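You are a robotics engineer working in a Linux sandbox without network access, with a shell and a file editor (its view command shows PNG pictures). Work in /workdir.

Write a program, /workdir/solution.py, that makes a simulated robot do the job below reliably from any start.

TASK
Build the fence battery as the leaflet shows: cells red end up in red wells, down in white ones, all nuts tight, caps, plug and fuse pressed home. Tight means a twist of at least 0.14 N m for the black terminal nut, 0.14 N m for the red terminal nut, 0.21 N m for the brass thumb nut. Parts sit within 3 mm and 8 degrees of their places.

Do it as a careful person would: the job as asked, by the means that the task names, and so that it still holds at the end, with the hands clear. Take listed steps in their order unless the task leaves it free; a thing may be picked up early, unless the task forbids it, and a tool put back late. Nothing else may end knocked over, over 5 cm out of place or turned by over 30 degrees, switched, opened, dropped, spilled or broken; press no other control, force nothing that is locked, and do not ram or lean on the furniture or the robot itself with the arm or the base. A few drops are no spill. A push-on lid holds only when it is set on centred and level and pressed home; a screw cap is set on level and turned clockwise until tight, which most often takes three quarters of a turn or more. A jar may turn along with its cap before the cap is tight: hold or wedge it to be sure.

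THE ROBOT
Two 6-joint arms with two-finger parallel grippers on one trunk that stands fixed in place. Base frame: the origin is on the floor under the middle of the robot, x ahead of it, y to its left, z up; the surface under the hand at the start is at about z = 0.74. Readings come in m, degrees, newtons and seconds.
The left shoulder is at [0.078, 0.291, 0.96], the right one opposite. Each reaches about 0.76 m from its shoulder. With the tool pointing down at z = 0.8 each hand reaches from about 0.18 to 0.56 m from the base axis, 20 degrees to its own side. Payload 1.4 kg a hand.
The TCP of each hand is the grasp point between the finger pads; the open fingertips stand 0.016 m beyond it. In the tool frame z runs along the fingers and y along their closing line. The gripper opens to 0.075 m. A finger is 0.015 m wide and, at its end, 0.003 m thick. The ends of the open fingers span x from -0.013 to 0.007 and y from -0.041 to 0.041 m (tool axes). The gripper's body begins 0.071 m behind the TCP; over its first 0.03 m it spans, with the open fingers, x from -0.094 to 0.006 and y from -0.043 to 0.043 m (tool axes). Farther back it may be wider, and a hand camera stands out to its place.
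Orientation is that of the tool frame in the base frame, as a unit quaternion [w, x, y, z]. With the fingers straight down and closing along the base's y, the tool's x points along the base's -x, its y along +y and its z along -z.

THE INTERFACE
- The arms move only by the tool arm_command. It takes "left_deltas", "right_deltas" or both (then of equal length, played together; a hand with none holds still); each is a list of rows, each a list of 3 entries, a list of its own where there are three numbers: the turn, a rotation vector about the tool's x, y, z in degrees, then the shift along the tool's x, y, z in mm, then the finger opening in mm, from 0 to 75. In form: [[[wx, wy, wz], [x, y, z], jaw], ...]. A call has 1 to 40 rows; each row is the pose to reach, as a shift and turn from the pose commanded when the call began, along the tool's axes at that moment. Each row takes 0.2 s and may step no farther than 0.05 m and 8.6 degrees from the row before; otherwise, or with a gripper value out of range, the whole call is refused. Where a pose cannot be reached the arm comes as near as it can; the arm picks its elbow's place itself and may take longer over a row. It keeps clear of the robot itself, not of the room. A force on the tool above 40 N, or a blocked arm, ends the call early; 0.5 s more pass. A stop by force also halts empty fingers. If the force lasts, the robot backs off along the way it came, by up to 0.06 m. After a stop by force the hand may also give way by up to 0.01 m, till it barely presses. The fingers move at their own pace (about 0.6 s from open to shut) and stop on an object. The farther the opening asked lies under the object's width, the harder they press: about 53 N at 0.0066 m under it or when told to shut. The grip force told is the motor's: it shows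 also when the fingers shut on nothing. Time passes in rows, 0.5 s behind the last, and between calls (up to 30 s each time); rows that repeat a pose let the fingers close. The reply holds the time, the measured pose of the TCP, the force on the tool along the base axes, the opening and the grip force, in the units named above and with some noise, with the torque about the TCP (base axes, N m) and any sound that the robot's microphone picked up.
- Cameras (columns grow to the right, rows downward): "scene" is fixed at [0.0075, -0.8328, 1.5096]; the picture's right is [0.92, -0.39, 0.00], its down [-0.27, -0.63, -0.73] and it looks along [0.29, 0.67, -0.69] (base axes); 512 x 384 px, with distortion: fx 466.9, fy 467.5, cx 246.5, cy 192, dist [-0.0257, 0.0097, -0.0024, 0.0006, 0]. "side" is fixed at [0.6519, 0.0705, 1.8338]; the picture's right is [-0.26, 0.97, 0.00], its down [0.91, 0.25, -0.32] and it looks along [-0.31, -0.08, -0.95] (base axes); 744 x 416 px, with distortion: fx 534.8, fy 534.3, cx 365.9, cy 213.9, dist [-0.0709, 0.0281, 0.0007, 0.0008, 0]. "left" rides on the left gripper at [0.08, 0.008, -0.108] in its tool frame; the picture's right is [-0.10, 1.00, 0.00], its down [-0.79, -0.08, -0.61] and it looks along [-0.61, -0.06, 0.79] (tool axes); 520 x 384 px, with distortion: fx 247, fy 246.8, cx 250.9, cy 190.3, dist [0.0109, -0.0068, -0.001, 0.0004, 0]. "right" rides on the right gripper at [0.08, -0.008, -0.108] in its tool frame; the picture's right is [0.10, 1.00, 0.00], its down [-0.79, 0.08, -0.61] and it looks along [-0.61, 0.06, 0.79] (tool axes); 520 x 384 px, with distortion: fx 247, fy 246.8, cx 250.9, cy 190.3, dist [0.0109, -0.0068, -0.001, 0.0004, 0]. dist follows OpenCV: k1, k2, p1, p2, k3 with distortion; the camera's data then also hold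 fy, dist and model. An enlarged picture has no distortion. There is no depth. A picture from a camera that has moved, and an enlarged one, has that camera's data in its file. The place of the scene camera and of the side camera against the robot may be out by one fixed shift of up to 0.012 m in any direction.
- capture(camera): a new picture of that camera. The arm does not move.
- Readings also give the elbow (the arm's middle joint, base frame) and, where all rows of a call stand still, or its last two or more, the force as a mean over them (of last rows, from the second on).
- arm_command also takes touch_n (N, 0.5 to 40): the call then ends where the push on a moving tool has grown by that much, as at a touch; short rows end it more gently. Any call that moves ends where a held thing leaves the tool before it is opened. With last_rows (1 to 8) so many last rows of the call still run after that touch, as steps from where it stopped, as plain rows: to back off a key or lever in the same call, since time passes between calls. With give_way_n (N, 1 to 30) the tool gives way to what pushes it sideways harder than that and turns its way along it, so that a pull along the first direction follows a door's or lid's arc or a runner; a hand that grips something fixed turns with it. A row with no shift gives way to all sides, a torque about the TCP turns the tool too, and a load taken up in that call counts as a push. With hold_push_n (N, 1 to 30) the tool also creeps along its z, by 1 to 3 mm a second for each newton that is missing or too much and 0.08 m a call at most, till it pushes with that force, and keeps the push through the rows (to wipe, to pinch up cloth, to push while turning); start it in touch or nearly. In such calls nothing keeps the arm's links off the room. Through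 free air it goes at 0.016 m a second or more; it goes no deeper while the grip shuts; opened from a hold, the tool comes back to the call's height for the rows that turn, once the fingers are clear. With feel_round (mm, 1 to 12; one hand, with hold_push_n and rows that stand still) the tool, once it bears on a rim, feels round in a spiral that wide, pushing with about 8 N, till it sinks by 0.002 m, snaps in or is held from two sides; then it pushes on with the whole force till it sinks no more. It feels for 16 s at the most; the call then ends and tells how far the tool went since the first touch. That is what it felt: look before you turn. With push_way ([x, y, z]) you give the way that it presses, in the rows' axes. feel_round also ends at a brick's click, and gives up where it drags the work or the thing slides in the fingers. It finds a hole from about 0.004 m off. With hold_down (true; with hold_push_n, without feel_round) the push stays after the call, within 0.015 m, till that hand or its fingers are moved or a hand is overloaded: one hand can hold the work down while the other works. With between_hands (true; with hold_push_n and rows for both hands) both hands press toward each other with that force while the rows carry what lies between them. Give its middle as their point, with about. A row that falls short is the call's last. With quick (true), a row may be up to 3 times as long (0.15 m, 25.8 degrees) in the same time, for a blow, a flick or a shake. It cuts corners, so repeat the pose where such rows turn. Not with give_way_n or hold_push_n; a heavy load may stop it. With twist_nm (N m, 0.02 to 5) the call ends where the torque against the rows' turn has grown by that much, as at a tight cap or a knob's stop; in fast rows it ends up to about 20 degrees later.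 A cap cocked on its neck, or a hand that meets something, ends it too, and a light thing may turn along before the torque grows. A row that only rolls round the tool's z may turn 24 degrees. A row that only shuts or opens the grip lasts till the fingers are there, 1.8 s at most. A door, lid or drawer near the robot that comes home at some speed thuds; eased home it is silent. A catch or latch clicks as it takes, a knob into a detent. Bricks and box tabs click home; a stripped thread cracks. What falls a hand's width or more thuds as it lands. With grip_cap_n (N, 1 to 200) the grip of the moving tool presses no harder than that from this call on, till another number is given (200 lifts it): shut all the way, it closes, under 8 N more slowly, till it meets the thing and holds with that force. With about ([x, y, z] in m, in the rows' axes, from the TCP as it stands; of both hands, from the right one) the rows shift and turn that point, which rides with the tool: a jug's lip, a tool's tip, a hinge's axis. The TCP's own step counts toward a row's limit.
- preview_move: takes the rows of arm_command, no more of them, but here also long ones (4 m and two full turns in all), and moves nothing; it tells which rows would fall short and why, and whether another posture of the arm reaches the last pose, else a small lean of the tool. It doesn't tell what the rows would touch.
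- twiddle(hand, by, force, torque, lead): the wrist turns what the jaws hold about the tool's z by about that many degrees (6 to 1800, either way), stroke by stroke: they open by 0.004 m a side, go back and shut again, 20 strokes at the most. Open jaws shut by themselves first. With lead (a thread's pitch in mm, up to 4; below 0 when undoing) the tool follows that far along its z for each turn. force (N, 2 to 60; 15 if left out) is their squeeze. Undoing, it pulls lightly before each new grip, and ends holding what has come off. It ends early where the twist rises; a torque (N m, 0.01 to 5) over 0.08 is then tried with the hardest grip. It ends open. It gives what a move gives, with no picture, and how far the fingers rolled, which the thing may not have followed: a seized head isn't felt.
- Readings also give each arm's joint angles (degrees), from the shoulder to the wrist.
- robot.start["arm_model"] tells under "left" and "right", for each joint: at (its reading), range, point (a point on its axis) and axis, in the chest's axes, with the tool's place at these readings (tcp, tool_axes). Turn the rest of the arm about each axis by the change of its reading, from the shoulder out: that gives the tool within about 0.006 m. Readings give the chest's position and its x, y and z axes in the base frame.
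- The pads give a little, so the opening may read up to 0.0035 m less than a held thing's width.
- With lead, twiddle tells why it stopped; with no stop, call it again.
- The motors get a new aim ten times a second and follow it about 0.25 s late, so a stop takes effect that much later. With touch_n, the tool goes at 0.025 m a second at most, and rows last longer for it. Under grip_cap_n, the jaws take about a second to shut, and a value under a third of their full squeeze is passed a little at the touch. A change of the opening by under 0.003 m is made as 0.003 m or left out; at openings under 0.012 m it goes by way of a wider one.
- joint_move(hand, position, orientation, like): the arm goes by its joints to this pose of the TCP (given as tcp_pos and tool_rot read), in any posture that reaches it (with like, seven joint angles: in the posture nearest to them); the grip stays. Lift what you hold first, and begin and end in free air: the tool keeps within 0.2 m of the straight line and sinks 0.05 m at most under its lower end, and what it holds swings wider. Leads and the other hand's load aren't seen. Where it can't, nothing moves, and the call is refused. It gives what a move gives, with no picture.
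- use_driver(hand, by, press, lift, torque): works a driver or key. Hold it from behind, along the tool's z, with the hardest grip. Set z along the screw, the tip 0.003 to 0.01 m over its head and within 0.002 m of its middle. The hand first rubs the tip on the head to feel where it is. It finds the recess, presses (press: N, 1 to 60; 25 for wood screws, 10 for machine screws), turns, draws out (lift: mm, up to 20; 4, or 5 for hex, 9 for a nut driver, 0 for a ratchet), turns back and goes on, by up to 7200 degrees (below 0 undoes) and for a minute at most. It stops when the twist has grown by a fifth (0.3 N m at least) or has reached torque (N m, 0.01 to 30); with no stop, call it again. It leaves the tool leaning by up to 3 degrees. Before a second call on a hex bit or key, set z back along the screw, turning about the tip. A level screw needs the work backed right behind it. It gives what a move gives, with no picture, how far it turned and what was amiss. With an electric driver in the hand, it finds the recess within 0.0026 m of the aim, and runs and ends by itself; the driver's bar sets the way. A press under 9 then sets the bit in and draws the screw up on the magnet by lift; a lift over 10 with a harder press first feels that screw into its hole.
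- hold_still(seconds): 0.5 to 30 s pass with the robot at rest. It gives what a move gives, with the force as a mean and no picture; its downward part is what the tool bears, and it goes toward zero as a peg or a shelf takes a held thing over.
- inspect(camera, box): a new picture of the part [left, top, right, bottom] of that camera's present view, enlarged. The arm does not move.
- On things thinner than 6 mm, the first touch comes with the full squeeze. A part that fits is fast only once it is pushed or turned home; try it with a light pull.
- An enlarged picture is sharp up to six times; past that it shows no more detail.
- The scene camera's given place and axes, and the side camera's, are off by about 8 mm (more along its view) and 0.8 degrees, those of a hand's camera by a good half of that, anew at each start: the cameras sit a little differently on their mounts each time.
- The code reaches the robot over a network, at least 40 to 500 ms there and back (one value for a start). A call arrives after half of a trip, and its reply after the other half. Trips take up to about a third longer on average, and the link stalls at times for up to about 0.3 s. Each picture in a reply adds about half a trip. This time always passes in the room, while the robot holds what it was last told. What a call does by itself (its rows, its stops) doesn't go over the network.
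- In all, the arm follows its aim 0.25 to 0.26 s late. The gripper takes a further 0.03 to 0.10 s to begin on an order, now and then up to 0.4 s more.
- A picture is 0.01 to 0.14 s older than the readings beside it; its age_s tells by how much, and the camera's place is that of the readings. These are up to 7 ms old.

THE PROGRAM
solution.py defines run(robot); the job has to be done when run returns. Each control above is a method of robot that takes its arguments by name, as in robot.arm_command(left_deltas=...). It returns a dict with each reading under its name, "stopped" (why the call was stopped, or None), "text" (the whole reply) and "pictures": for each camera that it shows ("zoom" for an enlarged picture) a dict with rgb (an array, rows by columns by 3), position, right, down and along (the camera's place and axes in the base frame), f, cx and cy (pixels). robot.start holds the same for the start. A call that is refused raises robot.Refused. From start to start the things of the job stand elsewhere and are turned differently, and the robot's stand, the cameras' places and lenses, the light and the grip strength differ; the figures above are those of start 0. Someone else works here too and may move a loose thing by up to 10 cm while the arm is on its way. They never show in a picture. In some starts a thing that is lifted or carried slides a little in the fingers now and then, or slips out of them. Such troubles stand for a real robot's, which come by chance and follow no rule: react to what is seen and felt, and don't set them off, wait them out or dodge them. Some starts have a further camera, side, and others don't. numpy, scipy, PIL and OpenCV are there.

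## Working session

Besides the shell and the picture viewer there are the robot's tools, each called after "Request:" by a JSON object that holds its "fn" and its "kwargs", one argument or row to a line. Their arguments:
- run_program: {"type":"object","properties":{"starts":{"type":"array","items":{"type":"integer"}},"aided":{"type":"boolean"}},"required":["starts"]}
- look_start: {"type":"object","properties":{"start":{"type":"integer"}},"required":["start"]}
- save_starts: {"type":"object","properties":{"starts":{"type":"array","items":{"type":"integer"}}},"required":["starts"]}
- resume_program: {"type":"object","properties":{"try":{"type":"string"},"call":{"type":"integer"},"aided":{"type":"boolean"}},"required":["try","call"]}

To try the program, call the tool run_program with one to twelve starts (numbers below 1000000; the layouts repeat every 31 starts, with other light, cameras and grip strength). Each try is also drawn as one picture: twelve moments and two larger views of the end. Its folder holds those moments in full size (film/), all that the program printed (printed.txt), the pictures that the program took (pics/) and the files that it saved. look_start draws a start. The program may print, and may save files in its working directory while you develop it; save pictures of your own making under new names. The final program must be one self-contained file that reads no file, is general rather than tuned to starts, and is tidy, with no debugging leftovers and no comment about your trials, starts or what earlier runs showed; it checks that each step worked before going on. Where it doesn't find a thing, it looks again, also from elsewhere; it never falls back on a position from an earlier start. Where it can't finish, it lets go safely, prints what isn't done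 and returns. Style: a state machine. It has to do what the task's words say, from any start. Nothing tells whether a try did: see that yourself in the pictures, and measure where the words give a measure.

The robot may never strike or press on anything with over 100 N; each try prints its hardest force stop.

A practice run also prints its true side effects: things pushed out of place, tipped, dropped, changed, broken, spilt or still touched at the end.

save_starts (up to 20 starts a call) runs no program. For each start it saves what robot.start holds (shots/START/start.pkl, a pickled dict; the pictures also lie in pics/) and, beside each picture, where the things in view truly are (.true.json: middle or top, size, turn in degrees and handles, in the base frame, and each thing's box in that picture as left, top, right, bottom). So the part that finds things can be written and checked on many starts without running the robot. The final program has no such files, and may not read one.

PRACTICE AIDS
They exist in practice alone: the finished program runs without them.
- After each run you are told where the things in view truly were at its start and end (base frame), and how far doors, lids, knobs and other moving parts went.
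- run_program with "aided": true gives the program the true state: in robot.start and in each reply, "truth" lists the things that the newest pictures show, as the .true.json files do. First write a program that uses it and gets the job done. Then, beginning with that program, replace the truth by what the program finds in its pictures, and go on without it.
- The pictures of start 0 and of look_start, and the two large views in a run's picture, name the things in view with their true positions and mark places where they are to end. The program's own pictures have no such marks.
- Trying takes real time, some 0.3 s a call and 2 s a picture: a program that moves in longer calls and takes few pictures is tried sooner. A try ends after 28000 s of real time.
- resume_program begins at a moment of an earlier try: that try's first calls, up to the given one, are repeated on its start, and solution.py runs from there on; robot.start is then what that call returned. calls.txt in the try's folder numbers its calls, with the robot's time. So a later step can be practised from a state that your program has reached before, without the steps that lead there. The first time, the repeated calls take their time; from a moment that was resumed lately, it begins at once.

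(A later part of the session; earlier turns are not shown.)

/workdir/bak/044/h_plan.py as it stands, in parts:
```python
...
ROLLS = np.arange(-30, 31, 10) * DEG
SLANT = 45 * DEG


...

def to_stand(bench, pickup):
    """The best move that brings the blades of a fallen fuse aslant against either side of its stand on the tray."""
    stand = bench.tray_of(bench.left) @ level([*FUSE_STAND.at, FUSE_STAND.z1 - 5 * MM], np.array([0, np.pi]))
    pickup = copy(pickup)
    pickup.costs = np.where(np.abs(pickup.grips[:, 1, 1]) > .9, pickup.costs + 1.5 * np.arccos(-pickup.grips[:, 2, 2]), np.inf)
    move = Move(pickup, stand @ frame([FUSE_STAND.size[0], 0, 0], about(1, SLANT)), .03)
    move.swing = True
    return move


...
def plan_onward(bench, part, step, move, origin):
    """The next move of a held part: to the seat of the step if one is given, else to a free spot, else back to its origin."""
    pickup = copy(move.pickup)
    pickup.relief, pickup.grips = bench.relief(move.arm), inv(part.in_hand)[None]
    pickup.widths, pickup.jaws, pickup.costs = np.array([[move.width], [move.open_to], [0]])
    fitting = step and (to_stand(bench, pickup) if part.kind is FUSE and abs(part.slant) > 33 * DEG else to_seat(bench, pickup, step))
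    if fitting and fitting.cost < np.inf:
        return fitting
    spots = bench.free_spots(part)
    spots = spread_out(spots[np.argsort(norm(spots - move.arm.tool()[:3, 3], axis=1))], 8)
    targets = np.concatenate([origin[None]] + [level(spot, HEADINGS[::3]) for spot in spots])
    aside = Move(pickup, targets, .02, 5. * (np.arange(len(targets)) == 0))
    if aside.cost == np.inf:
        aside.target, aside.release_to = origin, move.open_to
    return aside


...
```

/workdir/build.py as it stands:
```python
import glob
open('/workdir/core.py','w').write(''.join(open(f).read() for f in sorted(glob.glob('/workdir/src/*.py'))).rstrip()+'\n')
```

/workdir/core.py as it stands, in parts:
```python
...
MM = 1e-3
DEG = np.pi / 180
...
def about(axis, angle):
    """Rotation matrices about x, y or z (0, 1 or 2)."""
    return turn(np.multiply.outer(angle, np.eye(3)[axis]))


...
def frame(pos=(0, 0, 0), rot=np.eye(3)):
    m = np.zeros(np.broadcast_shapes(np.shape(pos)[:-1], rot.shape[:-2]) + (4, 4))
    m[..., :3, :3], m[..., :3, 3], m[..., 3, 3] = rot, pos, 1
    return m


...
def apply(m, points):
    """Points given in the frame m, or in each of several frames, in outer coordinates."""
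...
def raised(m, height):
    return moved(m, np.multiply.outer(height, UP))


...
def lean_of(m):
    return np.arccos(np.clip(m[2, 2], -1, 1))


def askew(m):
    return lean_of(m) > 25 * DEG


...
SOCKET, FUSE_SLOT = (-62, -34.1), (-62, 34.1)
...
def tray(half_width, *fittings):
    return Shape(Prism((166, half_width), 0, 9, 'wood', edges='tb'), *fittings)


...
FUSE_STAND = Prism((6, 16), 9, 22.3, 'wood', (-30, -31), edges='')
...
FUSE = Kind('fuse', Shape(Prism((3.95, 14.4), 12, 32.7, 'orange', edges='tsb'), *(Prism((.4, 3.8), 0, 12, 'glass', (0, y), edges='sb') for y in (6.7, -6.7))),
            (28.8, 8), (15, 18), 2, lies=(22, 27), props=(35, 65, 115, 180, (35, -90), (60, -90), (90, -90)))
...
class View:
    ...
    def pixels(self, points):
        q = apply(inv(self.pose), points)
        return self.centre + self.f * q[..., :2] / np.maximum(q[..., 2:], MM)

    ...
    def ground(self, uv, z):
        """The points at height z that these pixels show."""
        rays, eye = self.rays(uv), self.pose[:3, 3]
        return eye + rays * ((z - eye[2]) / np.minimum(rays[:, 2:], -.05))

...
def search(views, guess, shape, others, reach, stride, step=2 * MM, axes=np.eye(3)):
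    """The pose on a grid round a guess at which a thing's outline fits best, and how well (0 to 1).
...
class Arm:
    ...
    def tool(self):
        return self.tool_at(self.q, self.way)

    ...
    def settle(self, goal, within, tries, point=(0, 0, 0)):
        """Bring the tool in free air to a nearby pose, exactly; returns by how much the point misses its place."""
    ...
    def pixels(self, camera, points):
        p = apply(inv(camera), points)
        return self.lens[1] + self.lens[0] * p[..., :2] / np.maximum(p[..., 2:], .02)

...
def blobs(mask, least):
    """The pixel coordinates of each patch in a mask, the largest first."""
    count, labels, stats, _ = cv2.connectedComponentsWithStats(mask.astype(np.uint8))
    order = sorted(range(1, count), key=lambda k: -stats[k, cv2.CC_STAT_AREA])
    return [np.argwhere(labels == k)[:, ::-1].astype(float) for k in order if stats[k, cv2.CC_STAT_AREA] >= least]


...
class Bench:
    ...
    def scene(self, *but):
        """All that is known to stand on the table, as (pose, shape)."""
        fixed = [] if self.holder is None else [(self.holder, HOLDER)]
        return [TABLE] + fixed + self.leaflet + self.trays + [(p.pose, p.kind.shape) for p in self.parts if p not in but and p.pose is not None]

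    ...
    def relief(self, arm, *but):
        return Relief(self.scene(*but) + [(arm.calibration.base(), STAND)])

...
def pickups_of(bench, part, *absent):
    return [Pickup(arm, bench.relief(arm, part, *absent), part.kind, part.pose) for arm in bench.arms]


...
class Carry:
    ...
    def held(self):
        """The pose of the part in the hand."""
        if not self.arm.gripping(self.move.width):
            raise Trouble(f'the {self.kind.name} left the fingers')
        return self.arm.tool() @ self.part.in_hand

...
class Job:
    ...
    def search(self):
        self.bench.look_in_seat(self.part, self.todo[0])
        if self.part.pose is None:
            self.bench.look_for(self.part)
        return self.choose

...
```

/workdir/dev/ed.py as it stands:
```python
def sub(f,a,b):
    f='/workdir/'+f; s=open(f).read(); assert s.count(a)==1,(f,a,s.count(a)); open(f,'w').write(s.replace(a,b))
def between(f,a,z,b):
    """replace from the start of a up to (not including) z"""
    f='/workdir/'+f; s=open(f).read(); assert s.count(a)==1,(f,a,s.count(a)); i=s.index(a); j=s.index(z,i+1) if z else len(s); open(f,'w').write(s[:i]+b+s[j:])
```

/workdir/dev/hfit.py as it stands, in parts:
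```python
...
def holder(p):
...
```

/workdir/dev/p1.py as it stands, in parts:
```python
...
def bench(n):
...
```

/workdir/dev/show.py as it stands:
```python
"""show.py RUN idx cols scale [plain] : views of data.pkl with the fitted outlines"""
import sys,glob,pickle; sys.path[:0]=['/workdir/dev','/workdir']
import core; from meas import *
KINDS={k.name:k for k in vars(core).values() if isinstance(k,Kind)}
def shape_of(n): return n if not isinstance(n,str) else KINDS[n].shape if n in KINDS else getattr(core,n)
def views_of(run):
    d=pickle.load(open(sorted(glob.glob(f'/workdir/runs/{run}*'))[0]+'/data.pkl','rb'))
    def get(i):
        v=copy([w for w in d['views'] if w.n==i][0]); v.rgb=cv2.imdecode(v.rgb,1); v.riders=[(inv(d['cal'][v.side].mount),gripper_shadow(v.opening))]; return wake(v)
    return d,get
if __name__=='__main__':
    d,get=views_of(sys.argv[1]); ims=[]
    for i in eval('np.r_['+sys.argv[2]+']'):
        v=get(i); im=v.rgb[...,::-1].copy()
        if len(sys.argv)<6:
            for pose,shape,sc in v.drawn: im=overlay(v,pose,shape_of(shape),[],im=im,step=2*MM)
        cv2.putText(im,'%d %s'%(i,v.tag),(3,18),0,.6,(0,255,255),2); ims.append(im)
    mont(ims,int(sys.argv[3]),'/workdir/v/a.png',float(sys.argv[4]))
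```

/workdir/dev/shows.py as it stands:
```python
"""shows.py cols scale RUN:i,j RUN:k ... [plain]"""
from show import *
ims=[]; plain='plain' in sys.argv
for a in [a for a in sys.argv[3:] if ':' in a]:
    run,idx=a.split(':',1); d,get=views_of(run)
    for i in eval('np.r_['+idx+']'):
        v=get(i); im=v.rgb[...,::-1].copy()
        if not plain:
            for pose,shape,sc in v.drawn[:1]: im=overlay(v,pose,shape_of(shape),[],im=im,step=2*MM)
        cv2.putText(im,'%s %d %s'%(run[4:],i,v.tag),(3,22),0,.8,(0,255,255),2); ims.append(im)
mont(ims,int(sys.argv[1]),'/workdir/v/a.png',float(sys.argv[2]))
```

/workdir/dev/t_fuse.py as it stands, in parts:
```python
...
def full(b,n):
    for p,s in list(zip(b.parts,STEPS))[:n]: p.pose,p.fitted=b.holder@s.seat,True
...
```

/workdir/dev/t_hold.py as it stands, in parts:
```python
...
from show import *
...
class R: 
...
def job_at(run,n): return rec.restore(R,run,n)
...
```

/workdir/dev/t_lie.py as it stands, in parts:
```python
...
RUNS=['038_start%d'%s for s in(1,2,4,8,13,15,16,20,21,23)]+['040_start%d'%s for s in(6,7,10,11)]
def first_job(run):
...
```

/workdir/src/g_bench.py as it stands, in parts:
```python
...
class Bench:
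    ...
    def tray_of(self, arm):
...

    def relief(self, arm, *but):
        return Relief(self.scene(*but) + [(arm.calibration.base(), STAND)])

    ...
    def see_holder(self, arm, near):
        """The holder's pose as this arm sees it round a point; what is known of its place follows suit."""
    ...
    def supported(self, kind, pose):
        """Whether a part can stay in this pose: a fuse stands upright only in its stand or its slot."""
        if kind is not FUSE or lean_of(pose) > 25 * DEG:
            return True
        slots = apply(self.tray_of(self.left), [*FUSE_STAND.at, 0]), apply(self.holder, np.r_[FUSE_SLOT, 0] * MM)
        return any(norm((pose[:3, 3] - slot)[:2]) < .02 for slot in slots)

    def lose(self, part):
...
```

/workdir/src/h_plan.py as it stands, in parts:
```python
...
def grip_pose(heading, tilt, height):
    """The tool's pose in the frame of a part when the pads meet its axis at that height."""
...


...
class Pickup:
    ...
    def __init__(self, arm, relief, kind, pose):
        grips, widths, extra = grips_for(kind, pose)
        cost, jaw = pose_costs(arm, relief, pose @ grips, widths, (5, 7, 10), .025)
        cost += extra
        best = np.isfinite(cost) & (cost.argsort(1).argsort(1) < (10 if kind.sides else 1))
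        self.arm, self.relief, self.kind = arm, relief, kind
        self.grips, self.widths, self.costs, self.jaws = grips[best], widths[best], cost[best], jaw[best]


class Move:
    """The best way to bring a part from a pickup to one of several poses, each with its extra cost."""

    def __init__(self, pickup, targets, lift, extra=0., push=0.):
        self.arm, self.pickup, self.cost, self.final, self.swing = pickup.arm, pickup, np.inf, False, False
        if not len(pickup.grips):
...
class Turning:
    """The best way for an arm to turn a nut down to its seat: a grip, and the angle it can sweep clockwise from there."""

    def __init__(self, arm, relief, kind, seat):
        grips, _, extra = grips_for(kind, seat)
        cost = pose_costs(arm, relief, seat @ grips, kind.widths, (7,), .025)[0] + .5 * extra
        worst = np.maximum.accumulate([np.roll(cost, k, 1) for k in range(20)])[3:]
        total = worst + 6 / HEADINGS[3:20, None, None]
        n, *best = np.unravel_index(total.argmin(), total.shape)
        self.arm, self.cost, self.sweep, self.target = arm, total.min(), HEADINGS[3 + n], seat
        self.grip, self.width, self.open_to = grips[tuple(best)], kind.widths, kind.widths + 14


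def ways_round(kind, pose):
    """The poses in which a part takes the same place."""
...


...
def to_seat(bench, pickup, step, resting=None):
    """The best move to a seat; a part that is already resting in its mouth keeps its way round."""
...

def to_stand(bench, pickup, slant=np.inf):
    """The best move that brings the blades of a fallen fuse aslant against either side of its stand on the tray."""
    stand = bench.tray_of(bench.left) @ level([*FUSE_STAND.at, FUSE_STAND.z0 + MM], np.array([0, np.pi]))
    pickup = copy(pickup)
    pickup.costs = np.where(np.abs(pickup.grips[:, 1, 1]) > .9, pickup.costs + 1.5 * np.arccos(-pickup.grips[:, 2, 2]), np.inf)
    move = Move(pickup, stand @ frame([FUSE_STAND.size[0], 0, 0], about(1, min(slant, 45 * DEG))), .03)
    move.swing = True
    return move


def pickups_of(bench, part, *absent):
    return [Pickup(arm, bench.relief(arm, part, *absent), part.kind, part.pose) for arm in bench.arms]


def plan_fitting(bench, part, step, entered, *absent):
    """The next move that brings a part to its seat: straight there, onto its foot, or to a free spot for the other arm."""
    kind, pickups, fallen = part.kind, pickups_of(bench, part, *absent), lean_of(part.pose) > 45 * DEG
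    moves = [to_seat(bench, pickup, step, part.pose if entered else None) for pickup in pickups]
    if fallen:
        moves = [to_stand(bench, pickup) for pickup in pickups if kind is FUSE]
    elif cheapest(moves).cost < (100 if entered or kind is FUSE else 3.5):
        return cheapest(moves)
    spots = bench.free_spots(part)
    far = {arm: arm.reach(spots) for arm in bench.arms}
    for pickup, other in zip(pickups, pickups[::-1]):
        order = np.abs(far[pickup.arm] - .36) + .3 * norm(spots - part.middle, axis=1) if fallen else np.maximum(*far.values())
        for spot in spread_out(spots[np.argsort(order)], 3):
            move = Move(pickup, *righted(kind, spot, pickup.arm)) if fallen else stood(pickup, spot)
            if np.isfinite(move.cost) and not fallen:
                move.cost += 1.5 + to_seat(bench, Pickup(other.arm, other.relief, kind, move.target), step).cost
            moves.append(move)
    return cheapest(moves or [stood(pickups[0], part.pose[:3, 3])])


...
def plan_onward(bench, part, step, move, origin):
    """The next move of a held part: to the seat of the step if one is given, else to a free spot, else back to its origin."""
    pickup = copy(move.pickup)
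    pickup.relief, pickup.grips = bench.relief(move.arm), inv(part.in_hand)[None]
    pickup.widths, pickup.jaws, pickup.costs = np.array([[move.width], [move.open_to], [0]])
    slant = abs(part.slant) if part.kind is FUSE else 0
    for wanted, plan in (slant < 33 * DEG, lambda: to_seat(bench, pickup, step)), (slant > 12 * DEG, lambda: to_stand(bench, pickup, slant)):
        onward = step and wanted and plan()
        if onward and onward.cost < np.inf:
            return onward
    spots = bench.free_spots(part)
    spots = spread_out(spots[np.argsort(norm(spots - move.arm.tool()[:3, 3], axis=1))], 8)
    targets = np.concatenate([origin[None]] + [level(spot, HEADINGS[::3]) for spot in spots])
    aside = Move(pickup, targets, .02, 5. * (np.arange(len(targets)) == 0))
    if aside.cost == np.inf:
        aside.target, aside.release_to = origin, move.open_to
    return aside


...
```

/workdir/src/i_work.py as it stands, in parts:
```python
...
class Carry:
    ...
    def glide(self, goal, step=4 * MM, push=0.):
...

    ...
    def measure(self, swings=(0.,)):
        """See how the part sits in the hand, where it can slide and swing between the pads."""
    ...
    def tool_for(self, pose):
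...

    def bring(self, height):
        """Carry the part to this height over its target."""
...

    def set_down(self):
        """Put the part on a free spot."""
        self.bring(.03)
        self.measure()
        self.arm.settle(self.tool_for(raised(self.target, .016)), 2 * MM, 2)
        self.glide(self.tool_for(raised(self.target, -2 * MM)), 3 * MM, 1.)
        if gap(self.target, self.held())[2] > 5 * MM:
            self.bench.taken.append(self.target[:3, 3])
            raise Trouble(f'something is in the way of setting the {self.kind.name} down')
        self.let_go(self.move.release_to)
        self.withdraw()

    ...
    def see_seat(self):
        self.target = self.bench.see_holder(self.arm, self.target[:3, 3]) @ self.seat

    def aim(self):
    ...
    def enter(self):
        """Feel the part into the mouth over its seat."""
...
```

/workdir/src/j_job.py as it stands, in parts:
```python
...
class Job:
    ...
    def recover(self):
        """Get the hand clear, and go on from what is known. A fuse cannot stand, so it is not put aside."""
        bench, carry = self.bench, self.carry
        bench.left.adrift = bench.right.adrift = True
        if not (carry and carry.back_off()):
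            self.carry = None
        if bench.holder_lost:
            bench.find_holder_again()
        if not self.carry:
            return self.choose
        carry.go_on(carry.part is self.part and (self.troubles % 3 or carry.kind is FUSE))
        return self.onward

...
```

```bash
cd /workdir/dev; python3 - <<'E'
from ed import *
sub('src/h_plan.py','''        self.grips, self.widths, self.costs, self.jaws = grips[best], widths[best], cost[best], jaw[best]
''','''        self.grips, self.widths, self.costs, self.jaws = grips[best], widths[best], cost[best], jaw[best]

    def holding(self, grip, width, jaw=75):
        """A copy that knows this one grip alone."""
        only = copy(self)
        only.grips, (only.widths, only.jaws, only.costs) = grip[None], np.array([[width], [jaw], [0]])
        return only
''')
sub('src/h_plan.py','''    pickup = copy(move.pickup)
    pickup.relief, pickup.grips = bench.relief(move.arm), inv(part.in_hand)[None]
    pickup.widths, pickup.jaws, pickup.costs = np.array([[move.width], [move.open_to], [0]])
''','''    pickup = move.pickup.holding(inv(part.in_hand), move.width, move.open_to)
    pickup.relief = bench.relief(move.arm)
''')
sub('src/h_plan.py','''        moves = [to_stand(bench, pickup) for pickup in pickups if kind is FUSE]
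''','''        moves = [to_stand(bench, pickup) for pickup in pickups if kind is FUSE
                 and to_seat(bench, pickup.holding(grip_pose(0., 0., kind.waists[0]), kind.widths[0]), step).cost < np.inf]
''')
sub('src/h_plan.py','''norm(spots - part.middle, axis=1) if fallen else np.maximum''','''norm(spots - part.middle, axis=1) if fallen and kind is not FUSE else np.maximum''')
E
cd ..; python3 build.py; cd dev; cat t_fuse.py; python3 t_fuse.py 0 2>&1 | tail -14 | cut -c1-200
```

```text
from t_lie import *
RUNS+=['042_start%d'%s for s in(12,14,3,5)]
def full(b,n):
    for p,s in list(zip(b.parts,STEPS))[:n]: p.pose,p.fitted=b.holder@s.seat,True
if __name__=='__main__':
  rng=np.random.default_rng(1)
  for run in RUNS[int(sys.argv[1])::2]:
    job=first_job(run); b=job.bench; full(b,17); part=b.parts[17]; home=b.trays[1][0]; res=[]
    for t in range(4):
        spots=b.free_spots(part); spots=spots[norm(spots-home[:3,3],axis=1)<.12]
        part.pose=level(spots[rng.integers(len(spots))],rng.uniform(0,6.3))@FUSE.rest(*[(90,0),(90,0),(90,-90),(180,0)][t]); s=''
        for k in range(3):
            m=plan_fitting(b,part,STEPS[17],False); s+='%s%s%.0f '%("S" if m.swing else 'v',m.arm.side[0],m.cost)
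            if m.cost==np.inf or m.swing: break
            part.pose=level([*apply(m.target,FUSE.shape.middle)[:2],TRAY_Z],np.arctan2(m.target[1,2],m.target[0,2]))@FUSE.rest(90)
        if m.swing and m.cost<np.inf: s+='t%.0f '%(np.arccos(-(m.target@m.grip)[2,2])/DEG)
        res.append(s)
    print(run,'slot x %.2f'%(b.holder@STEPS[17].seat)[0,3],'| '.join(res))
038_start1 slot x 0.30 vl10 vr10 vl10 | vr10 vl10 vr10 | vl10 vr10 vl10 | vlinf 
038_start4 slot x 0.43 vl10 vl10 vl10 | vl10 vl10 vl10 | vl10 vl10 vl10 | vl12 vl10 vl10 
038_start13 slot x 0.28 vl10 vr10 vl10 | vl10 vr10 vl10 | vl11 vr10 vl10 | vl13 vr10 vl10 
038_start16 slot x 0.35 vl10 vl10 vl10 | vl10 vl10 vl10 | vl10 vl10 vl10 | vl13 vl10 vl10 
038_start21 slot x 0.43 vl10 vr10 vl10 | vl10 vr10 vl10 | vl10 vr10 vl10 | vl12 vr10 vl10 
040_start6 slot x 0.30 vl11 vl10 vl10 | vl10 vr10 vl10 | vl10 vl10 vl10 | vl13 vr10 vl10 
040_start10 slot x 0.32 vr10 vl10 vr10 | vl10 vr10 vl10 | vl10 vr10 vl10 | vl13 vr10 vl10 
042_start12 slot x 0.38 vl10 vr10 vl10 | vl10 vr10 vl10 | vl10 vl10 vr10 | vl12 vr10 vl10 
042_start3 slot x 0.44 vl10 vl10 vl10 | vl10 vl10 vl10 | vl10 vl10 vl10 | vl12 vl10 vl10 
```

```bash
cd /workdir/dev; cat > t_slant.py <<'E'
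from t_fuse import *
for run in RUNS:
    job=first_job(run); b=job.bench; full(b,17); part=b.parts[17]; s=''
    for pk in pickups_of(b,part):
        s+=' | '+' '.join('%4.1f'%min(99,to_seat(b,pk.holding(grip_pose(0.,t*DEG,.022),28.8),STEPS[17]).cost) for t in(-20,0,5,10,15,20,25,30))
    print(run[4:].ljust(8),(b.holder@STEPS[17].seat)[:2,3].round(2),s)
E
python3 t_slant.py
```

```text
start1   [ 0.3  -0.15]  | 99.0 99.0 99.0 99.0 99.0 99.0 99.0 99.0 | 99.0 99.0 99.0  0.8  0.7  0.8  1.3 99.0
start2   [ 0.47 -0.05]  | 99.0 99.0 99.0 99.0 99.0  0.5  0.3  0.3 | 99.0 99.0 99.0  0.8  0.3  0.3  0.3  0.3
start4   [0.43 0.  ]  | 99.0 99.0 99.0  0.8  0.3  0.3  0.3  0.3 | 99.0 99.0 99.0  0.8  0.3  0.3  0.3  0.3
start8   [ 0.38 -0.05]  | 99.0 99.0 99.0  0.8  0.3  0.3  0.4  1.4 | 99.0 99.0 99.0  0.8  0.3  0.3  0.4  1.6
start13  [ 0.28 -0.16]  | 99.0 99.0 99.0 99.0 99.0 99.0 99.0 99.0 | 99.0 99.0 99.0  0.9  0.9 99.0 99.0 99.0
start15  [ 0.43 -0.15]  | 99.0 99.0 99.0 99.0 99.0 99.0 99.0 99.0 | 99.0 99.0 99.0  0.8  0.3  0.3  0.3  0.3
start16  [0.35 0.01]  | 99.0 99.0 99.0  0.8  0.3  0.4  1.6 99.0 | 99.0 99.0 99.0  0.9  0.6 99.0 99.0 99.0
start20  [ 0.37 -0.06]  | 99.0 99.0 99.0  0.9  0.4  0.4  0.6 99.0 | 99.0 99.0 99.0  0.8  0.3  0.3  0.8 99.0
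start21  [ 0.43 -0.1 ]  | 99.0 99.0 99.0 99.0 99.0  1.0  0.4  0.4 | 99.0 99.0 99.0  0.8  0.4  0.3  0.3  0.3
start23  [ 0.44 -0.09]  | 99.0 99.0 99.0 99.0 99.0 99.0  0.6  0.4 | 99.0 99.0 99.0  0.8  0.3  0.3  0.3  0.3
start6   [ 0.3  -0.06]  | 99.0 99.0 99.0 99.0 99.0 99.0 99.0 99.0 | 99.0 99.0 99.0  1.2 99.0 99.0 99.0 99.0
start7   [ 0.41 -0.14]  | 99.0 99.0 99.0 99.0 99.0 99.0 99.0 99.0 | 99.0 99.0 99.0  0.8  0.3  0.3  0.3  0.9
start10  [ 0.32 -0.19]  | 99.0 99.0 99.0 99.0 99.0 99.0 99.0 99.0 | 99.0 99.0 99.0  0.8  0.4  0.5 99.0 99.0
start11  [ 0.33 -0.14]  | 99.0  2.2 99.0 99.0 99.0  1.7 99.0 99.0 | 99.0 99.0 99.0  0.8  0.3  0.7  1.6 99.0
start12  [ 0.38 -0.05]  | 99.0 99.0 99.0  0.9  0.5  0.3  0.3  1.2 | 99.0 99.0 99.0  0.8  0.5  0.4  1.6 99.0
start14  [ 0.38 -0.05]  | 99.0 99.0 99.0  0.8  0.3  0.3  0.5  1.8 | 99.0 99.0 99.0  0.8  0.3  0.3  0.3  0.9
start3   [0.44 0.01]  | 99.0 99.0 99.0  0.8  0.5  0.3  0.3  0.3 | 99.0 99.0 99.0  0.8  0.5  0.3  0.3  0.3Traceback (most recent call last):
  File "/workdir/dev/t_slant.py", line 4, in <module>
    for pk in pickups_of(b,part):
              ~~~~~~~~~~^^^^^^^^
  File "/workdir/core.py", line 1623, in pickups_of
    return [Pickup(arm, bench.relief(arm, part, *absent), part.kind, part.pose) for arm in bench.arms]
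            ~~~~~~^^^^^^^^^^^^^^^^^^^^^^^^^^^^^^^^^^^^^^^^^^^^^^^^^^^^^^^^^^^^^
  File "/workdir/core.py", line 1553, in __init__
    grips, widths, extra = grips_for(kind, pose)
                           ~~~~~~~~~^^^^^^^^^^^^
  File "/workdir/core.py", line 1517, in grips_for
    if 45 * DEG < lean_of(pose) < 140 * DEG:
                  ~~~~~~~^^^^^^
  File "/workdir/core.py", line 90, in lean_of
    return np.arccos(np.clip(m[2, 2], -1, 1))
                             ~^^^^^^
TypeError: 'NoneType' object is not subscriptable
```

```bash
cd /workdir; cp bak/044/h_plan.py src/h_plan.py; cd dev; python3 - <<'E'
from ed import *
between('src/h_plan.py','def to_stand(bench, pickup):','def pickups_of(','''def to_stand(bench, pickup, slant=np.inf):
    """The best move that brings the blades of a fallen fuse aslant against either side of its stand."""
    foot = frame([FUSE_STAND.size[0], 0, 0], about(1, min(slant, 45 * DEG)))
    pickup = copy(pickup)
    pickup.costs = np.where(np.abs(pickup.grips[:, 1, 1]) > .9, pickup.costs + 1.5 * np.arccos(-pickup.grips[:, 2, 2]), np.inf)
    move = Move(pickup, ways_round(FUSE, bench.fuse_stand()) @ foot, .03)
    move.swing = True
    return move


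''')
sub('src/h_plan.py','SLANT = 45 * DEG\n','')
sub('src/h_plan.py','''    fitting = step and (to_stand(bench, pickup) if part.kind is FUSE and abs(part.slant) > 33 * DEG else to_seat(bench, pickup, step))
    if fitting and fitting.cost < np.inf:
        return fitting
''','''    slant, moves = abs(part.slant), [to_seat(bench, pickup, step)] if step else []
    if part.kind is FUSE:
        moves = (moves + [Move(pickup, ways_round(FUSE, bench.fuse_stand()), .035)]) * (slant < 33 * DEG) + [to_stand(bench, pickup, slant)]
    for onward in moves:
        if onward.cost < np.inf:
            return onward
''')
sub('src/h_plan.py','(slant < 33 * DEG)','int(slant < 33 * DEG)')
sub('src/h_plan.py','''    """The best way for an arm to turn a nut down to its seat: a grip, and the angle it can sweep clockwise from there."""
''','''    """The best way for an arm to turn a nut down to its seat: a grip, and the angle it can sweep clockwise from there."""

    final = True
''')
sub('src/g_bench.py','''    def relief(self, arm, *but):''','''    def fuse_stand(self):
        """The pose of a fuse in its stand on the tray."""
        return self.tray_of(self.left) @ frame([*FUSE_STAND.at, FUSE_STAND.z0 + MM])

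    def relief(self, arm, *but):''')
sub('src/g_bench.py','''        if kind is not FUSE or lean_of(pose) > 25 * DEG:
            return True
        slots = apply(self.tray_of(self.left), [*FUSE_STAND.at, 0]), apply(self.holder, np.r_[FUSE_SLOT, 0] * MM)
        return any(norm((pose[:3, 3] - slot)[:2]) < .02 for slot in slots)
''','''        slots = self.fuse_stand()[:3, 3], apply(self.holder, np.r_[FUSE_SLOT, 0] * MM)
        return kind is not FUSE or askew(pose) or any(norm((pose[:3, 3] - slot)[:2]) < .02 for slot in slots)
''')
sub('src/i_work.py','''        """Put the part on a free spot."""
        self.bring(.03)
        self.measure()
        self.arm.settle(self.tool_for(raised(self.target, .016)), 2 * MM, 2)
        self.glide(self.tool_for(raised(self.target, -2 * MM)), 3 * MM, 1.)
''','''        """Put the part on a free spot, or a fuse into its stand."""
        self.bring(.03)
        self.measure()
        if self.kind is FUSE and not askew(self.target):
            self.enter()
        else:
            self.arm.settle(self.tool_for(raised(self.target, .016)), 2 * MM, 2)
        self.glide(self.tool_for(raised(self.target, -2 * MM)), 3 * MM, 1.)
''')
sub('src/i_work.py','''        self.target = self.bench.see_holder(self.arm, self.target[:3, 3]) @ self.seat
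''','''        if self.move.final:
            self.target = self.bench.see_holder(self.arm, self.target[:3, 3]) @ self.seat
''')
sub('src/j_job.py',' A fuse cannot stand, so it is not put aside.','')
sub('src/j_job.py','(self.troubles % 3 or carry.kind is FUSE)','self.troubles % 3')
E
cd ..; python3 build.py; cd dev;  python3 t_fuse.py 0 2>&1 | tail -14 | cut -c1-200; grep -n "def plan_fitting" -A22 ../src/h_plan.py | sed -n '8,22p'
```

```text
038_start1 slot x 0.30 Sl3 t40 | Sl3 t15 | vl10 Sr2 t0 | vl14 Sr2 t0 
038_start4 slot x 0.43 Sl2 t0 | Sl2 t0 | vl10 Sl3 t25 | vl13 Sl3 t25 
038_start13 slot x 0.28 Sr2 t5 | Sl2 t10 | vr11 Sl3 t40 | vl13 Sl3 t15 
038_start16 slot x 0.35 Sl2 t5 | Sl2 t10 | vl10 Sl3 t15 | vl12 Sl2 t15 
038_start21 slot x 0.43 Sl2 t20 | Sl2 t0 | vl10 Sl2 t10 | vl12 Sl2 t10 
040_start6 slot x 0.30 Sl3 t15 | Sl3 t25 | vr10 Sr4 t45 | vl13 Sl3 t25 
040_start10 slot x 0.32 Sl2 t10 | Sr4 t40 | vl10 Sr2 t0 | vl13 Sl2 t15 
042_start12 slot x 0.38 Sl2 t0 | Sl3 t30 | vl10 Sl3 t25 | vl12 Sl2 t10 
042_start3 slot x 0.44 Sl2 t25 | Sl2 t0 | vl10 Sl2 t10 | vl12 Sl2 t15 
131-        return cheapest(moves)
132-    spots = bench.free_spots(part)
133-    far = {arm: arm.reach(spots) for arm in bench.arms}
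134-    for pickup, other in zip(pickups, pickups[::-1]):
135-        order = np.abs(far[pickup.arm] - .36) + .3 * norm(spots - part.middle, axis=1) if fallen else np.maximum(*far.values())
136-        for spot in spread_out(spots[np.argsort(order)], 3):
137-            move = Move(pickup, *righted(kind, spot, pickup.arm)) if fallen else stood(pickup, spot)
138-            if np.isfinite(move.cost) and not fallen:
139-                move.cost += 1.5 + to_seat(bench, Pickup(other.arm, other.relief, kind, move.target), step).cost
140-            moves.append(move)
141-    return cheapest(moves or [stood(pickups[0], part.pose[:3, 3])])
142-
143-
144-def stood(pickup, spot):
145-    return Move(pickup, level(spot, HEADINGS[::3] if pickup.kind.sides else HEADINGS), .02)
```

Request:
{"fn": "resume_program", "kwargs": {
  "try": "043_start7",
  "call": 194
}}

```text
start 7: the program ran to its end; ended at 930 s after 226 calls; force stops 0; side effects: none; picture: runs/047_start7/film.png
truly, at the start (base frame, m): cell holder middle [0.48, -0.177, 0.806], turned -88.0 degrees; lithium cell middle [0.595, 0.025, 0.784], turned -89.0 degrees; lithium cell middle [0.53, 0.024, 0.784], turned 91.0 degrees; lithium cell middle [0.594, 0.087, 0.784], turned -89.0 degrees; lithium cell middle [0.529, 0.086, 0.784], turned 91.0 degrees; lithium cell middle [0.594, 0.149, 0.784], turned -89.0 degrees; lithium cell middle [0.529, 0.148, 0.784], turned 91.0 degrees; lithium cell middle [0.593, 0.211, 0.784], turned -89.0 degrees; lithium cell middle [0.528, 0.21, 0.784], turned 91.0 degrees; copper link plate middle [0.493, -0.42, 0.757], turned -90.0 degrees; copper link plate middle [0.493, -0.54, 0.757], turned -90.0 degrees; clear terminal guard middle [0.588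, -0.48, 0.769], turned -90.0 degrees; black terminal nut middle [0.402, 0.239, 0.759], turned 5.0 degrees; red terminal nut middle [0.444, 0.148, 0.759], turned -89.0 degrees; brass thumb nut middle [0.413, -0.384, 0.756], turned -90.0 degrees; white stud cap middle [0.374, -0.527, 0.758], turned -44.0 degrees
truly, at the end (base frame, m): cell holder middle [0.48, -0.177, 0.806], turned -88.0 degrees; lithium cell middle [0.595, 0.025, 0.784], turned -89.0 degrees; lithium cell middle [0.53, 0.024, 0.784], turned 91.0 degrees; lithium cell middle [0.595, 0.087, 0.784], turned -89.0 degrees; lithium cell middle [0.367, 0.195, 0.784], turned 101.0 degrees; lithium cell middle [0.594, 0.149, 0.784], turned -89.0 degrees; lithium cell middle [0.528, 0.149, 0.784], turned 87.0 degrees; lithium cell middle [0.593, 0.211, 0.784], turned -89.0 degrees; lithium cell middle [0.528, 0.21, 0.784], turned 91.0 degrees; copper link plate middle [0.493, -0.42, 0.757], turned -90.0 degrees; copper link plate middle [0.493, -0.54, 0.757], turned -90.0 degrees; clear terminal guard middle [0.588, -0.48, 0.769], turned -90.0 degrees; black terminal nut middle [0.402, 0.239, 0.759], turned 5.0 degrees; red terminal nut middle [0.444, 0.148, 0.759], turned -89.0 degrees; brass thumb nut middle [0.413, -0.384, 0.756], turned -90.0 degrees; white stud cap middle [0.374, -0.527, 0.758], turned -44.0 degrees
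Trouble: the fuse is not where it was seen
Trouble: the fuse did not go into its place
Not done: fuse; plug
```

```bash
cd /workdir; grep -E "inhand|plan|TROUB|  !|AIM|RESTING|sight" runs/047_start7/log.txt | sed -e 's/array//g; s/  */ /g' | cut -c1-100 | head -40
```

```text
 plan fuse left via swing cost 1.7 tilt 25 open 48 rel 42 head 57>-1 sweep 0 hold 23.4
 inhand 0 0.45 0.34 n122 [ 0. -0.3 -0.1 -0.4 0.1 -0.4] y -0.2 open 28.1 slant 53
 inhand 1 0.26 0.49 n88 [ 1.3 -0.6 1.4 -0. -5.7 1.3] y -0.8 open 27.7 slant -6
 plan fuse left via cost 0.6 tilt 0 open 48 rel 42 head -2>-1 sweep 0 hold 23.4
 inhand 2 0.48 0.41 n91 [ 0.7 -0. -0.9 -0. -0.1 0. ] y -0.8 open 27.7 slant -6
 inhand 3 0.51 0.50 n88 [ 0.5 -0.4 -0.9 -0. -0.3 0. ] y -1.2 open 27.7 slant -6
 AIM [-1.8 0.4 19.4 0.1 -0.1 -0.1] F [-1. 1. -1.]
 inhand 4 0.42 0.43 n44 [-0. -0. 0. 0. 0. -0.2] y -1.2 open 27.7 slant -6
 AIM [ 0.5 0.5 -3.4 0.1 -0.2 0.1] F [ 3.4 -1.7 1.9]
 plan fuse right final cost 0.8 tilt 20 open 28 rel 22 head 89>91 sweep 0 hold 20.4
 sight 5 0.14 (fit 0.22) [-3.5 -9.5 0. 0.2 0.8 -0.9]
TROUBLE the fuse is not where it was seen
 plan cell, red end down left via cost 0.3 tilt 15 open 52 rel 46 head -30>-20 sweep 0 hold 51.8
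 sight 19 0.52 (fit 0.60) [-0.9 1. 0.6 0.1 0. 0. ]
 sight 20 0.61 (fit 0.69) [-0.8 0.2 1. -0.1 -0. -0. ]
 inhand 21 0.68 0.71 n216 [ 0. -0.7 0.6 0.1 1.5 -0. ] y -0.7 open 30.7 slant 17
 inhand 22 0.70 0.71 n202 [-0.2 -0. 0.7 0.1 0.2 -0. ] y -0.8 open 30.7 slant 17
 plan fuse left via swing cost 2.6 tilt 2 open 48 rel 42 head -1>-1 sweep 0 hold 23.6
 sight 26 0.55 (fit 0.57) [-0.3 1.7 1.8 -0.8 5.5 -0.1]
 sight 27 0.57 (fit 0.54) [-1.4 0.4 2.1 -1.6 2.1 -0.8]
 inhand 28 0.51 0.46 n144 [ 1.3 0.5 -0.7 -1.8 0.8 0.4] y 0.5 open 28.1 slant 86
 inhand 29 0.32 0.52 n145 [ 2.9 0.2 -5.8 -0.3 3.4 0.1] y 0.7 open 28.1 slant 90
 inhand 30 0.46 0.48 n102 [-3.6 -0.7 2.1 -0.2 -5.8 1. ] y -0.0 open 28.1 slant -6
 plan fuse left via cost 0.7 tilt 3 open 48 rel 42 head -2>-2 sweep 0 hold 27.2
 inhand 31 0.47 0.48 n104 [ 0.3 -0.1 -0.4 -0. 1.2 0.2] y -0.1 open 28.1 slant -5
 inhand 32 0.47 0.44 n103 [0. 0. 0.1 0. 0.2 0. ] y -0.1 open 28.1 slant -4
 AIM [-0.7 0.4 17.5 0.1 0.5 0. ] F [-0.8 -0.1 -1.1]
 inhand 33 0.45 0.42 n104 [ 0.1 0.1 -0.2 -0.1 0.1 0. ] y -0.0 open 28.1 slant -4
 AIM [-5.5 1.4 1.9 0.5 1.1 -0.2] F [-0.3 -0.1 4.2]
 inhand 34 0.46 0.41 n104 [-0.1 -0. 0.1 0. -0. -0.1] y -0.1 open 28.1 slant -4
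 AIM [-1.1 0.1 18.5 0.2 0.1 0. ] F [-2.2 1.4 -0.8]
 inhand 35 0.44 0.45 n87 [-0. 0. 0. -0. 0. -0.] y -0.0 open 28.1 slant -4
 AIM [-0.2 -0.5 10.8 -0.2 -0.2 -0. ] F [-2.9 2.4 4.8]
 inhand 36 0.45 0.41 n104 [ 0. -0. 0. -0. 0.1 0.1] y -0.1 open 28.1 slant -4
 AIM [ 0.6 0.5 18.6 0.2 0.4 -0.2] F [-2.2 1.8 0.7]
 inhand 37 0.45 0.47 n87 [ 0. 0.1 -0. -0.1 0.1 -0. ] y 0.1 open 28.1 slant -4
 AIM [ 1. 0.9 10.8 0.1 0.2 0.1] F [-1.3 0.1 6. ]
 inhand 38 0.45 0.42 n104 [ 0.1 -0. -0.1 -0.1 0. -0. ] y 0.0 open 28.1 slant -4
 AIM [ 3.2 1.1 22.2 -0.1 -0.3 -0. ] F [-0.1 0.4 0.1]
 inhand 39 0.45 0.47 n91 [ 0. 0.1 0.1 -0. 0.1 -0. ] y 0.1 open 28.1 slant -4
```

```bash
cd /workdir/dev; python3 shows.py 4 .55 047_start7:2,3,4,5,33,35,37,39 plain
```

```text
(no output)
```

View /workdir/v/a.png

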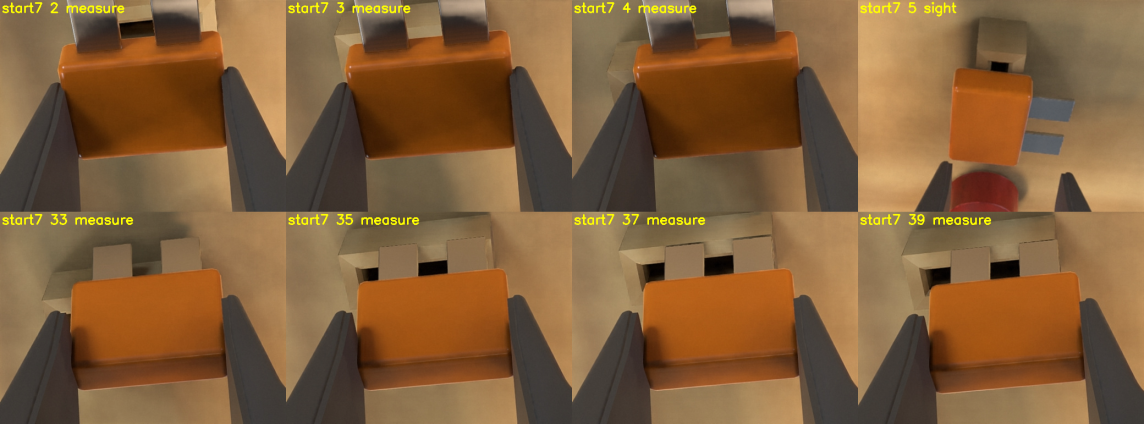

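```bash
cd /workdir/dev; python3 - <<'E'
from t_hold import *
for run,idx in (('043_start7',(91,111)),('044_start10',(56,65)),('047_start7',(30,31,32))):
    d,get=views_of(run)
    b=job_at('044_start10',125).bench if '10' in run else job_at('043_start7',194).bench
    S=b.fuse_stand()
    for i in idx:
        v=get(i); g=v.smooth[...,1]; c=v.pixels(apply(S,[[0,0,.011]]))[0].astype(int)
        r=int(.03*v.f/norm(S[:3,3]-v.pose[:3,3])); m=np.zeros_like(g,bool); m[max(0,c[1]-r//2):c[1]+r//2,max(0,c[0]-r):c[0]+r]=1
        dark=m&(v.smooth[...,0]<.4*np.median(v.smooth[...,0][m]))
        bl=blobs(dark,30)
        if not bl: print(run,i,'none'); continue
        p=apply(inv(S),v.ground(bl[0],S[2,3]+.0105))[:,:2]*1000
        print(run,i,np.round(cv2.minAreaRect(p.astype(np.float32))[0],1),np.round(cv2.minAreaRect(p.astype(np.float32))[1],1))
E
python3 shows.py 4 .55 047_start7:30,31,32 043_start7:91; grep -n "def around" -A5 ../src/a_geom.py
```

```text
043_start7 91 [ 1.2 -3.8] [ 4.3 23.8]
043_start7 111 [ 0.2 -4.8] [ 4.2 23.9]
044_start10 56 [ 0.5 -0.9] [ 3.5 22.7]
044_start10 65 [-1.2  0.1] [ 3.1 21.2]
047_start7 30 [ 0.9 -4.6] [ 4.3 23.9]
047_start7 31 [ 0.1 -2.9] [ 3.9 24. ]
047_start7 32 [-0. -1.] [6.4 4. ]
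238:    def around(self, pose, margin):
239-        """Points round the thing at this pose, with a margin to all sides."""
240-        return (apply(pose, self.corners)[:, None] + circle(margin, 4)).reshape(-1, 3)
241-
242-
243-def cast(scene, eye, rays):
```

View /workdir/v/a.png

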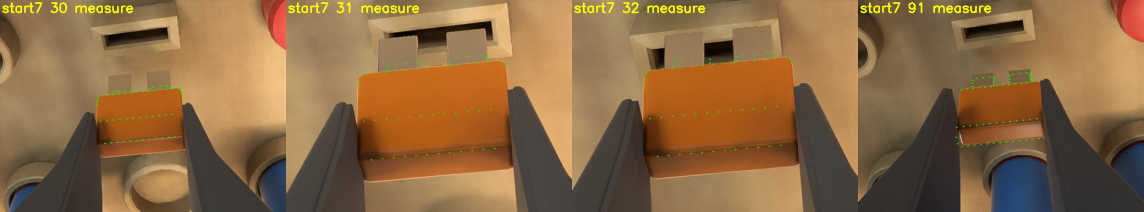

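```bash
cd /workdir/dev; grep -n "glass" ../src/a_geom.py; cat > t_swing.py <<'E'
from t_hold import *
for run,idx in (('047_start7',(0,1,2,28,30,31,32)),('043_start7',(77,80,91,92)),('043_start3',(73,75,77,78)),('046_start7',(1,21,22))):
    d,get=views_of(run); b=job_at('043_start7',194).bench if '7' in run[4:] else job_at('043_start3',174).bench
    others=[o for o in b.scene() if o[1] is not FUSE.shape]
    for i in idx:
        v=get(i); v.riders=v.riders[:1]; held=inv(v.tool)@v.drawn[0][0]; s0=np.arctan2(-held[0,2],-held[2,2]); pads=frame([0,0,.012]); out=[]
        for a in np.arange(-90,106,15)*DEG:
            g=v.tool@pads@frame(rot=about(1,a-s0))@inv(pads)@held
            p,s=search([v],g,FUSE.shape,others,[.011,.011,0,.2],1.2*MM,2*MM,v.tool[:3,[2,0,1]])
            closing=v.tool[:3,1]; axes=np.c_[np.cross(closing,p[:3,2]),closing,p[:3,2]]
            f=Fit([v],p,FUSE.shape,others,[2*MM,MM,2*MM,.012,.03,.04],2*MM,1.2*MM,axes); h=inv(v.tool)@f.pose
            out.append((f.score*f.count,f.score,f.count,np.arctan2(-h[0,2],-h[2,2])/DEG,s,(inv(h)@pads)[[0,2],3]*1000))
        print(run[:3],run[4:],i,'|'.join(' %.0f=%.2fx%d %+.0f s%.2f (%.0f %.0f)'%(*o[:5],*o[5]) for o in sorted(out,key=lambda o:-o[0])[:3]),'|| best search %+.0f'%max(out,key=lambda o:o[4])[3])
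E
python3 t_swing.py
```

```text
116:    glass=(195, 200, 205), finger=(45, 45, 47))
047 start7 0  67=0.48x140 +76 s0.97 (-5 24)| 64=0.45x140 +80 s0.93 (-5 24)| 58=0.46x125 +61 s1.00 (-4 25) || best search +61
047 start7 1  80=0.57x140 +95 s0.88 (-5 23)| 73=0.47x154 +97 s0.86 (-3 24)| 59=0.42x140 +85 s0.76 (-9 21) || best search -7
047 start7 2  62=0.52x118 +96 s0.79 (-6 21)| 54=0.47x116 +95 s0.86 (-7 21)| 54=0.39x138 -84 s0.50 (6 23) || best search -6
047 start7 28  75=0.52x143 +85 s0.83 (-1 27)| 74=0.53x140 +87 s0.83 (-2 27)| 56=0.35x161 +101 s0.77 (-1 27) || best search +87
047 start7 30  70=0.56x126 +20 s0.59 (-7 31)| 68=0.54x125 +19 s0.63 (-6 30)| 55=0.40x137 +46 s0.54 (-11 26) || best search -30
047 start7 31  64=0.54x119 +23 s0.87 (-10 32)| 56=0.41x138 +51 s0.89 (-13 26)| 53=0.45x116 +11 s0.70 (-0 26) || best search -10
047 start7 32  61=0.51x119 +23 s0.84 (-10 32)| 54=0.46x117 +16 s0.61 (-5 30)| 46=0.44x105 -52 s0.92 (4 23) || best search -52
043 start7 77  84=0.58x144 +82 s0.91 (-5 24)| 66=0.55x120 +60 s0.97 (-4 26)| 63=0.45x140 +77 s0.94 (-8 23) || best search +60
043 start7 80  75=0.52x144 +79 s0.96 (-4 24)| 70=0.49x144 +81 s0.94 (-3 25)| 61=0.50x122 +61 s0.97 (-3 25) || best search +61
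043 start7 91  69=0.59x117 +9 s0.55 (-12 32)| 58=0.53x111 +8 s0.62 (-10 30)| 43=0.34x129 +16 s0.43 (-17 34) || best search -48
043 start7 92  68=0.57x120 +6 s0.91 (-7 28)| 68=0.56x121 +6 s0.93 (-7 27)| 46=0.57x80 -20 s0.92 (-1 31) || best search -38
043 start3 73  68=0.53x129 -10 s0.67 (-4 21)| 63=0.51x124 -10 s0.93 (-3 23)| 58=0.57x102 -61 s0.94 (-4 25) || best search -61
043 start3 75  61=0.54x112 -17 s0.68 (-7 29)| 60=0.81x74 -36 s0.96 (-5 25)| 45=0.31x146 +65 s0.37 (3 21) || best search -36
043 start3 77  57=0.76x75 -37 s0.97 (-6 26)| 56=0.41x138 -7 s0.44 (-3 21)| 54=0.60x90 -32 s0.97 (-6 25) || best search -37
043 start3 78  72=0.66x110 -30 s1.00 (-6 28)| 68=0.64x106 -27 s0.79 (-5 32)| 52=0.68x76 -37 s1.00 (-5 24) || best search -37
046 start7 1  75=0.49x155 +100 s0.89 (-2 24)| 69=0.45x155 +99 s0.86 (-3 23)| 65=0.44x147 +83 s0.70 (6 24) || best search -26
046 start7 21  58=0.49x119 -19 s0.58 (4 11)| 56=0.45x123 +64 s0.45 (-14 19)| 55=0.50x110 +5 s0.58 (-0 20) || best search -56
046 start7 22  66=0.57x116 +15 s0.74 (-3 22)| 54=0.46x119 +21 s0.62 (-11 28)| 53=0.42x126 +41 s0.58 (-9 22) || best search -6
```

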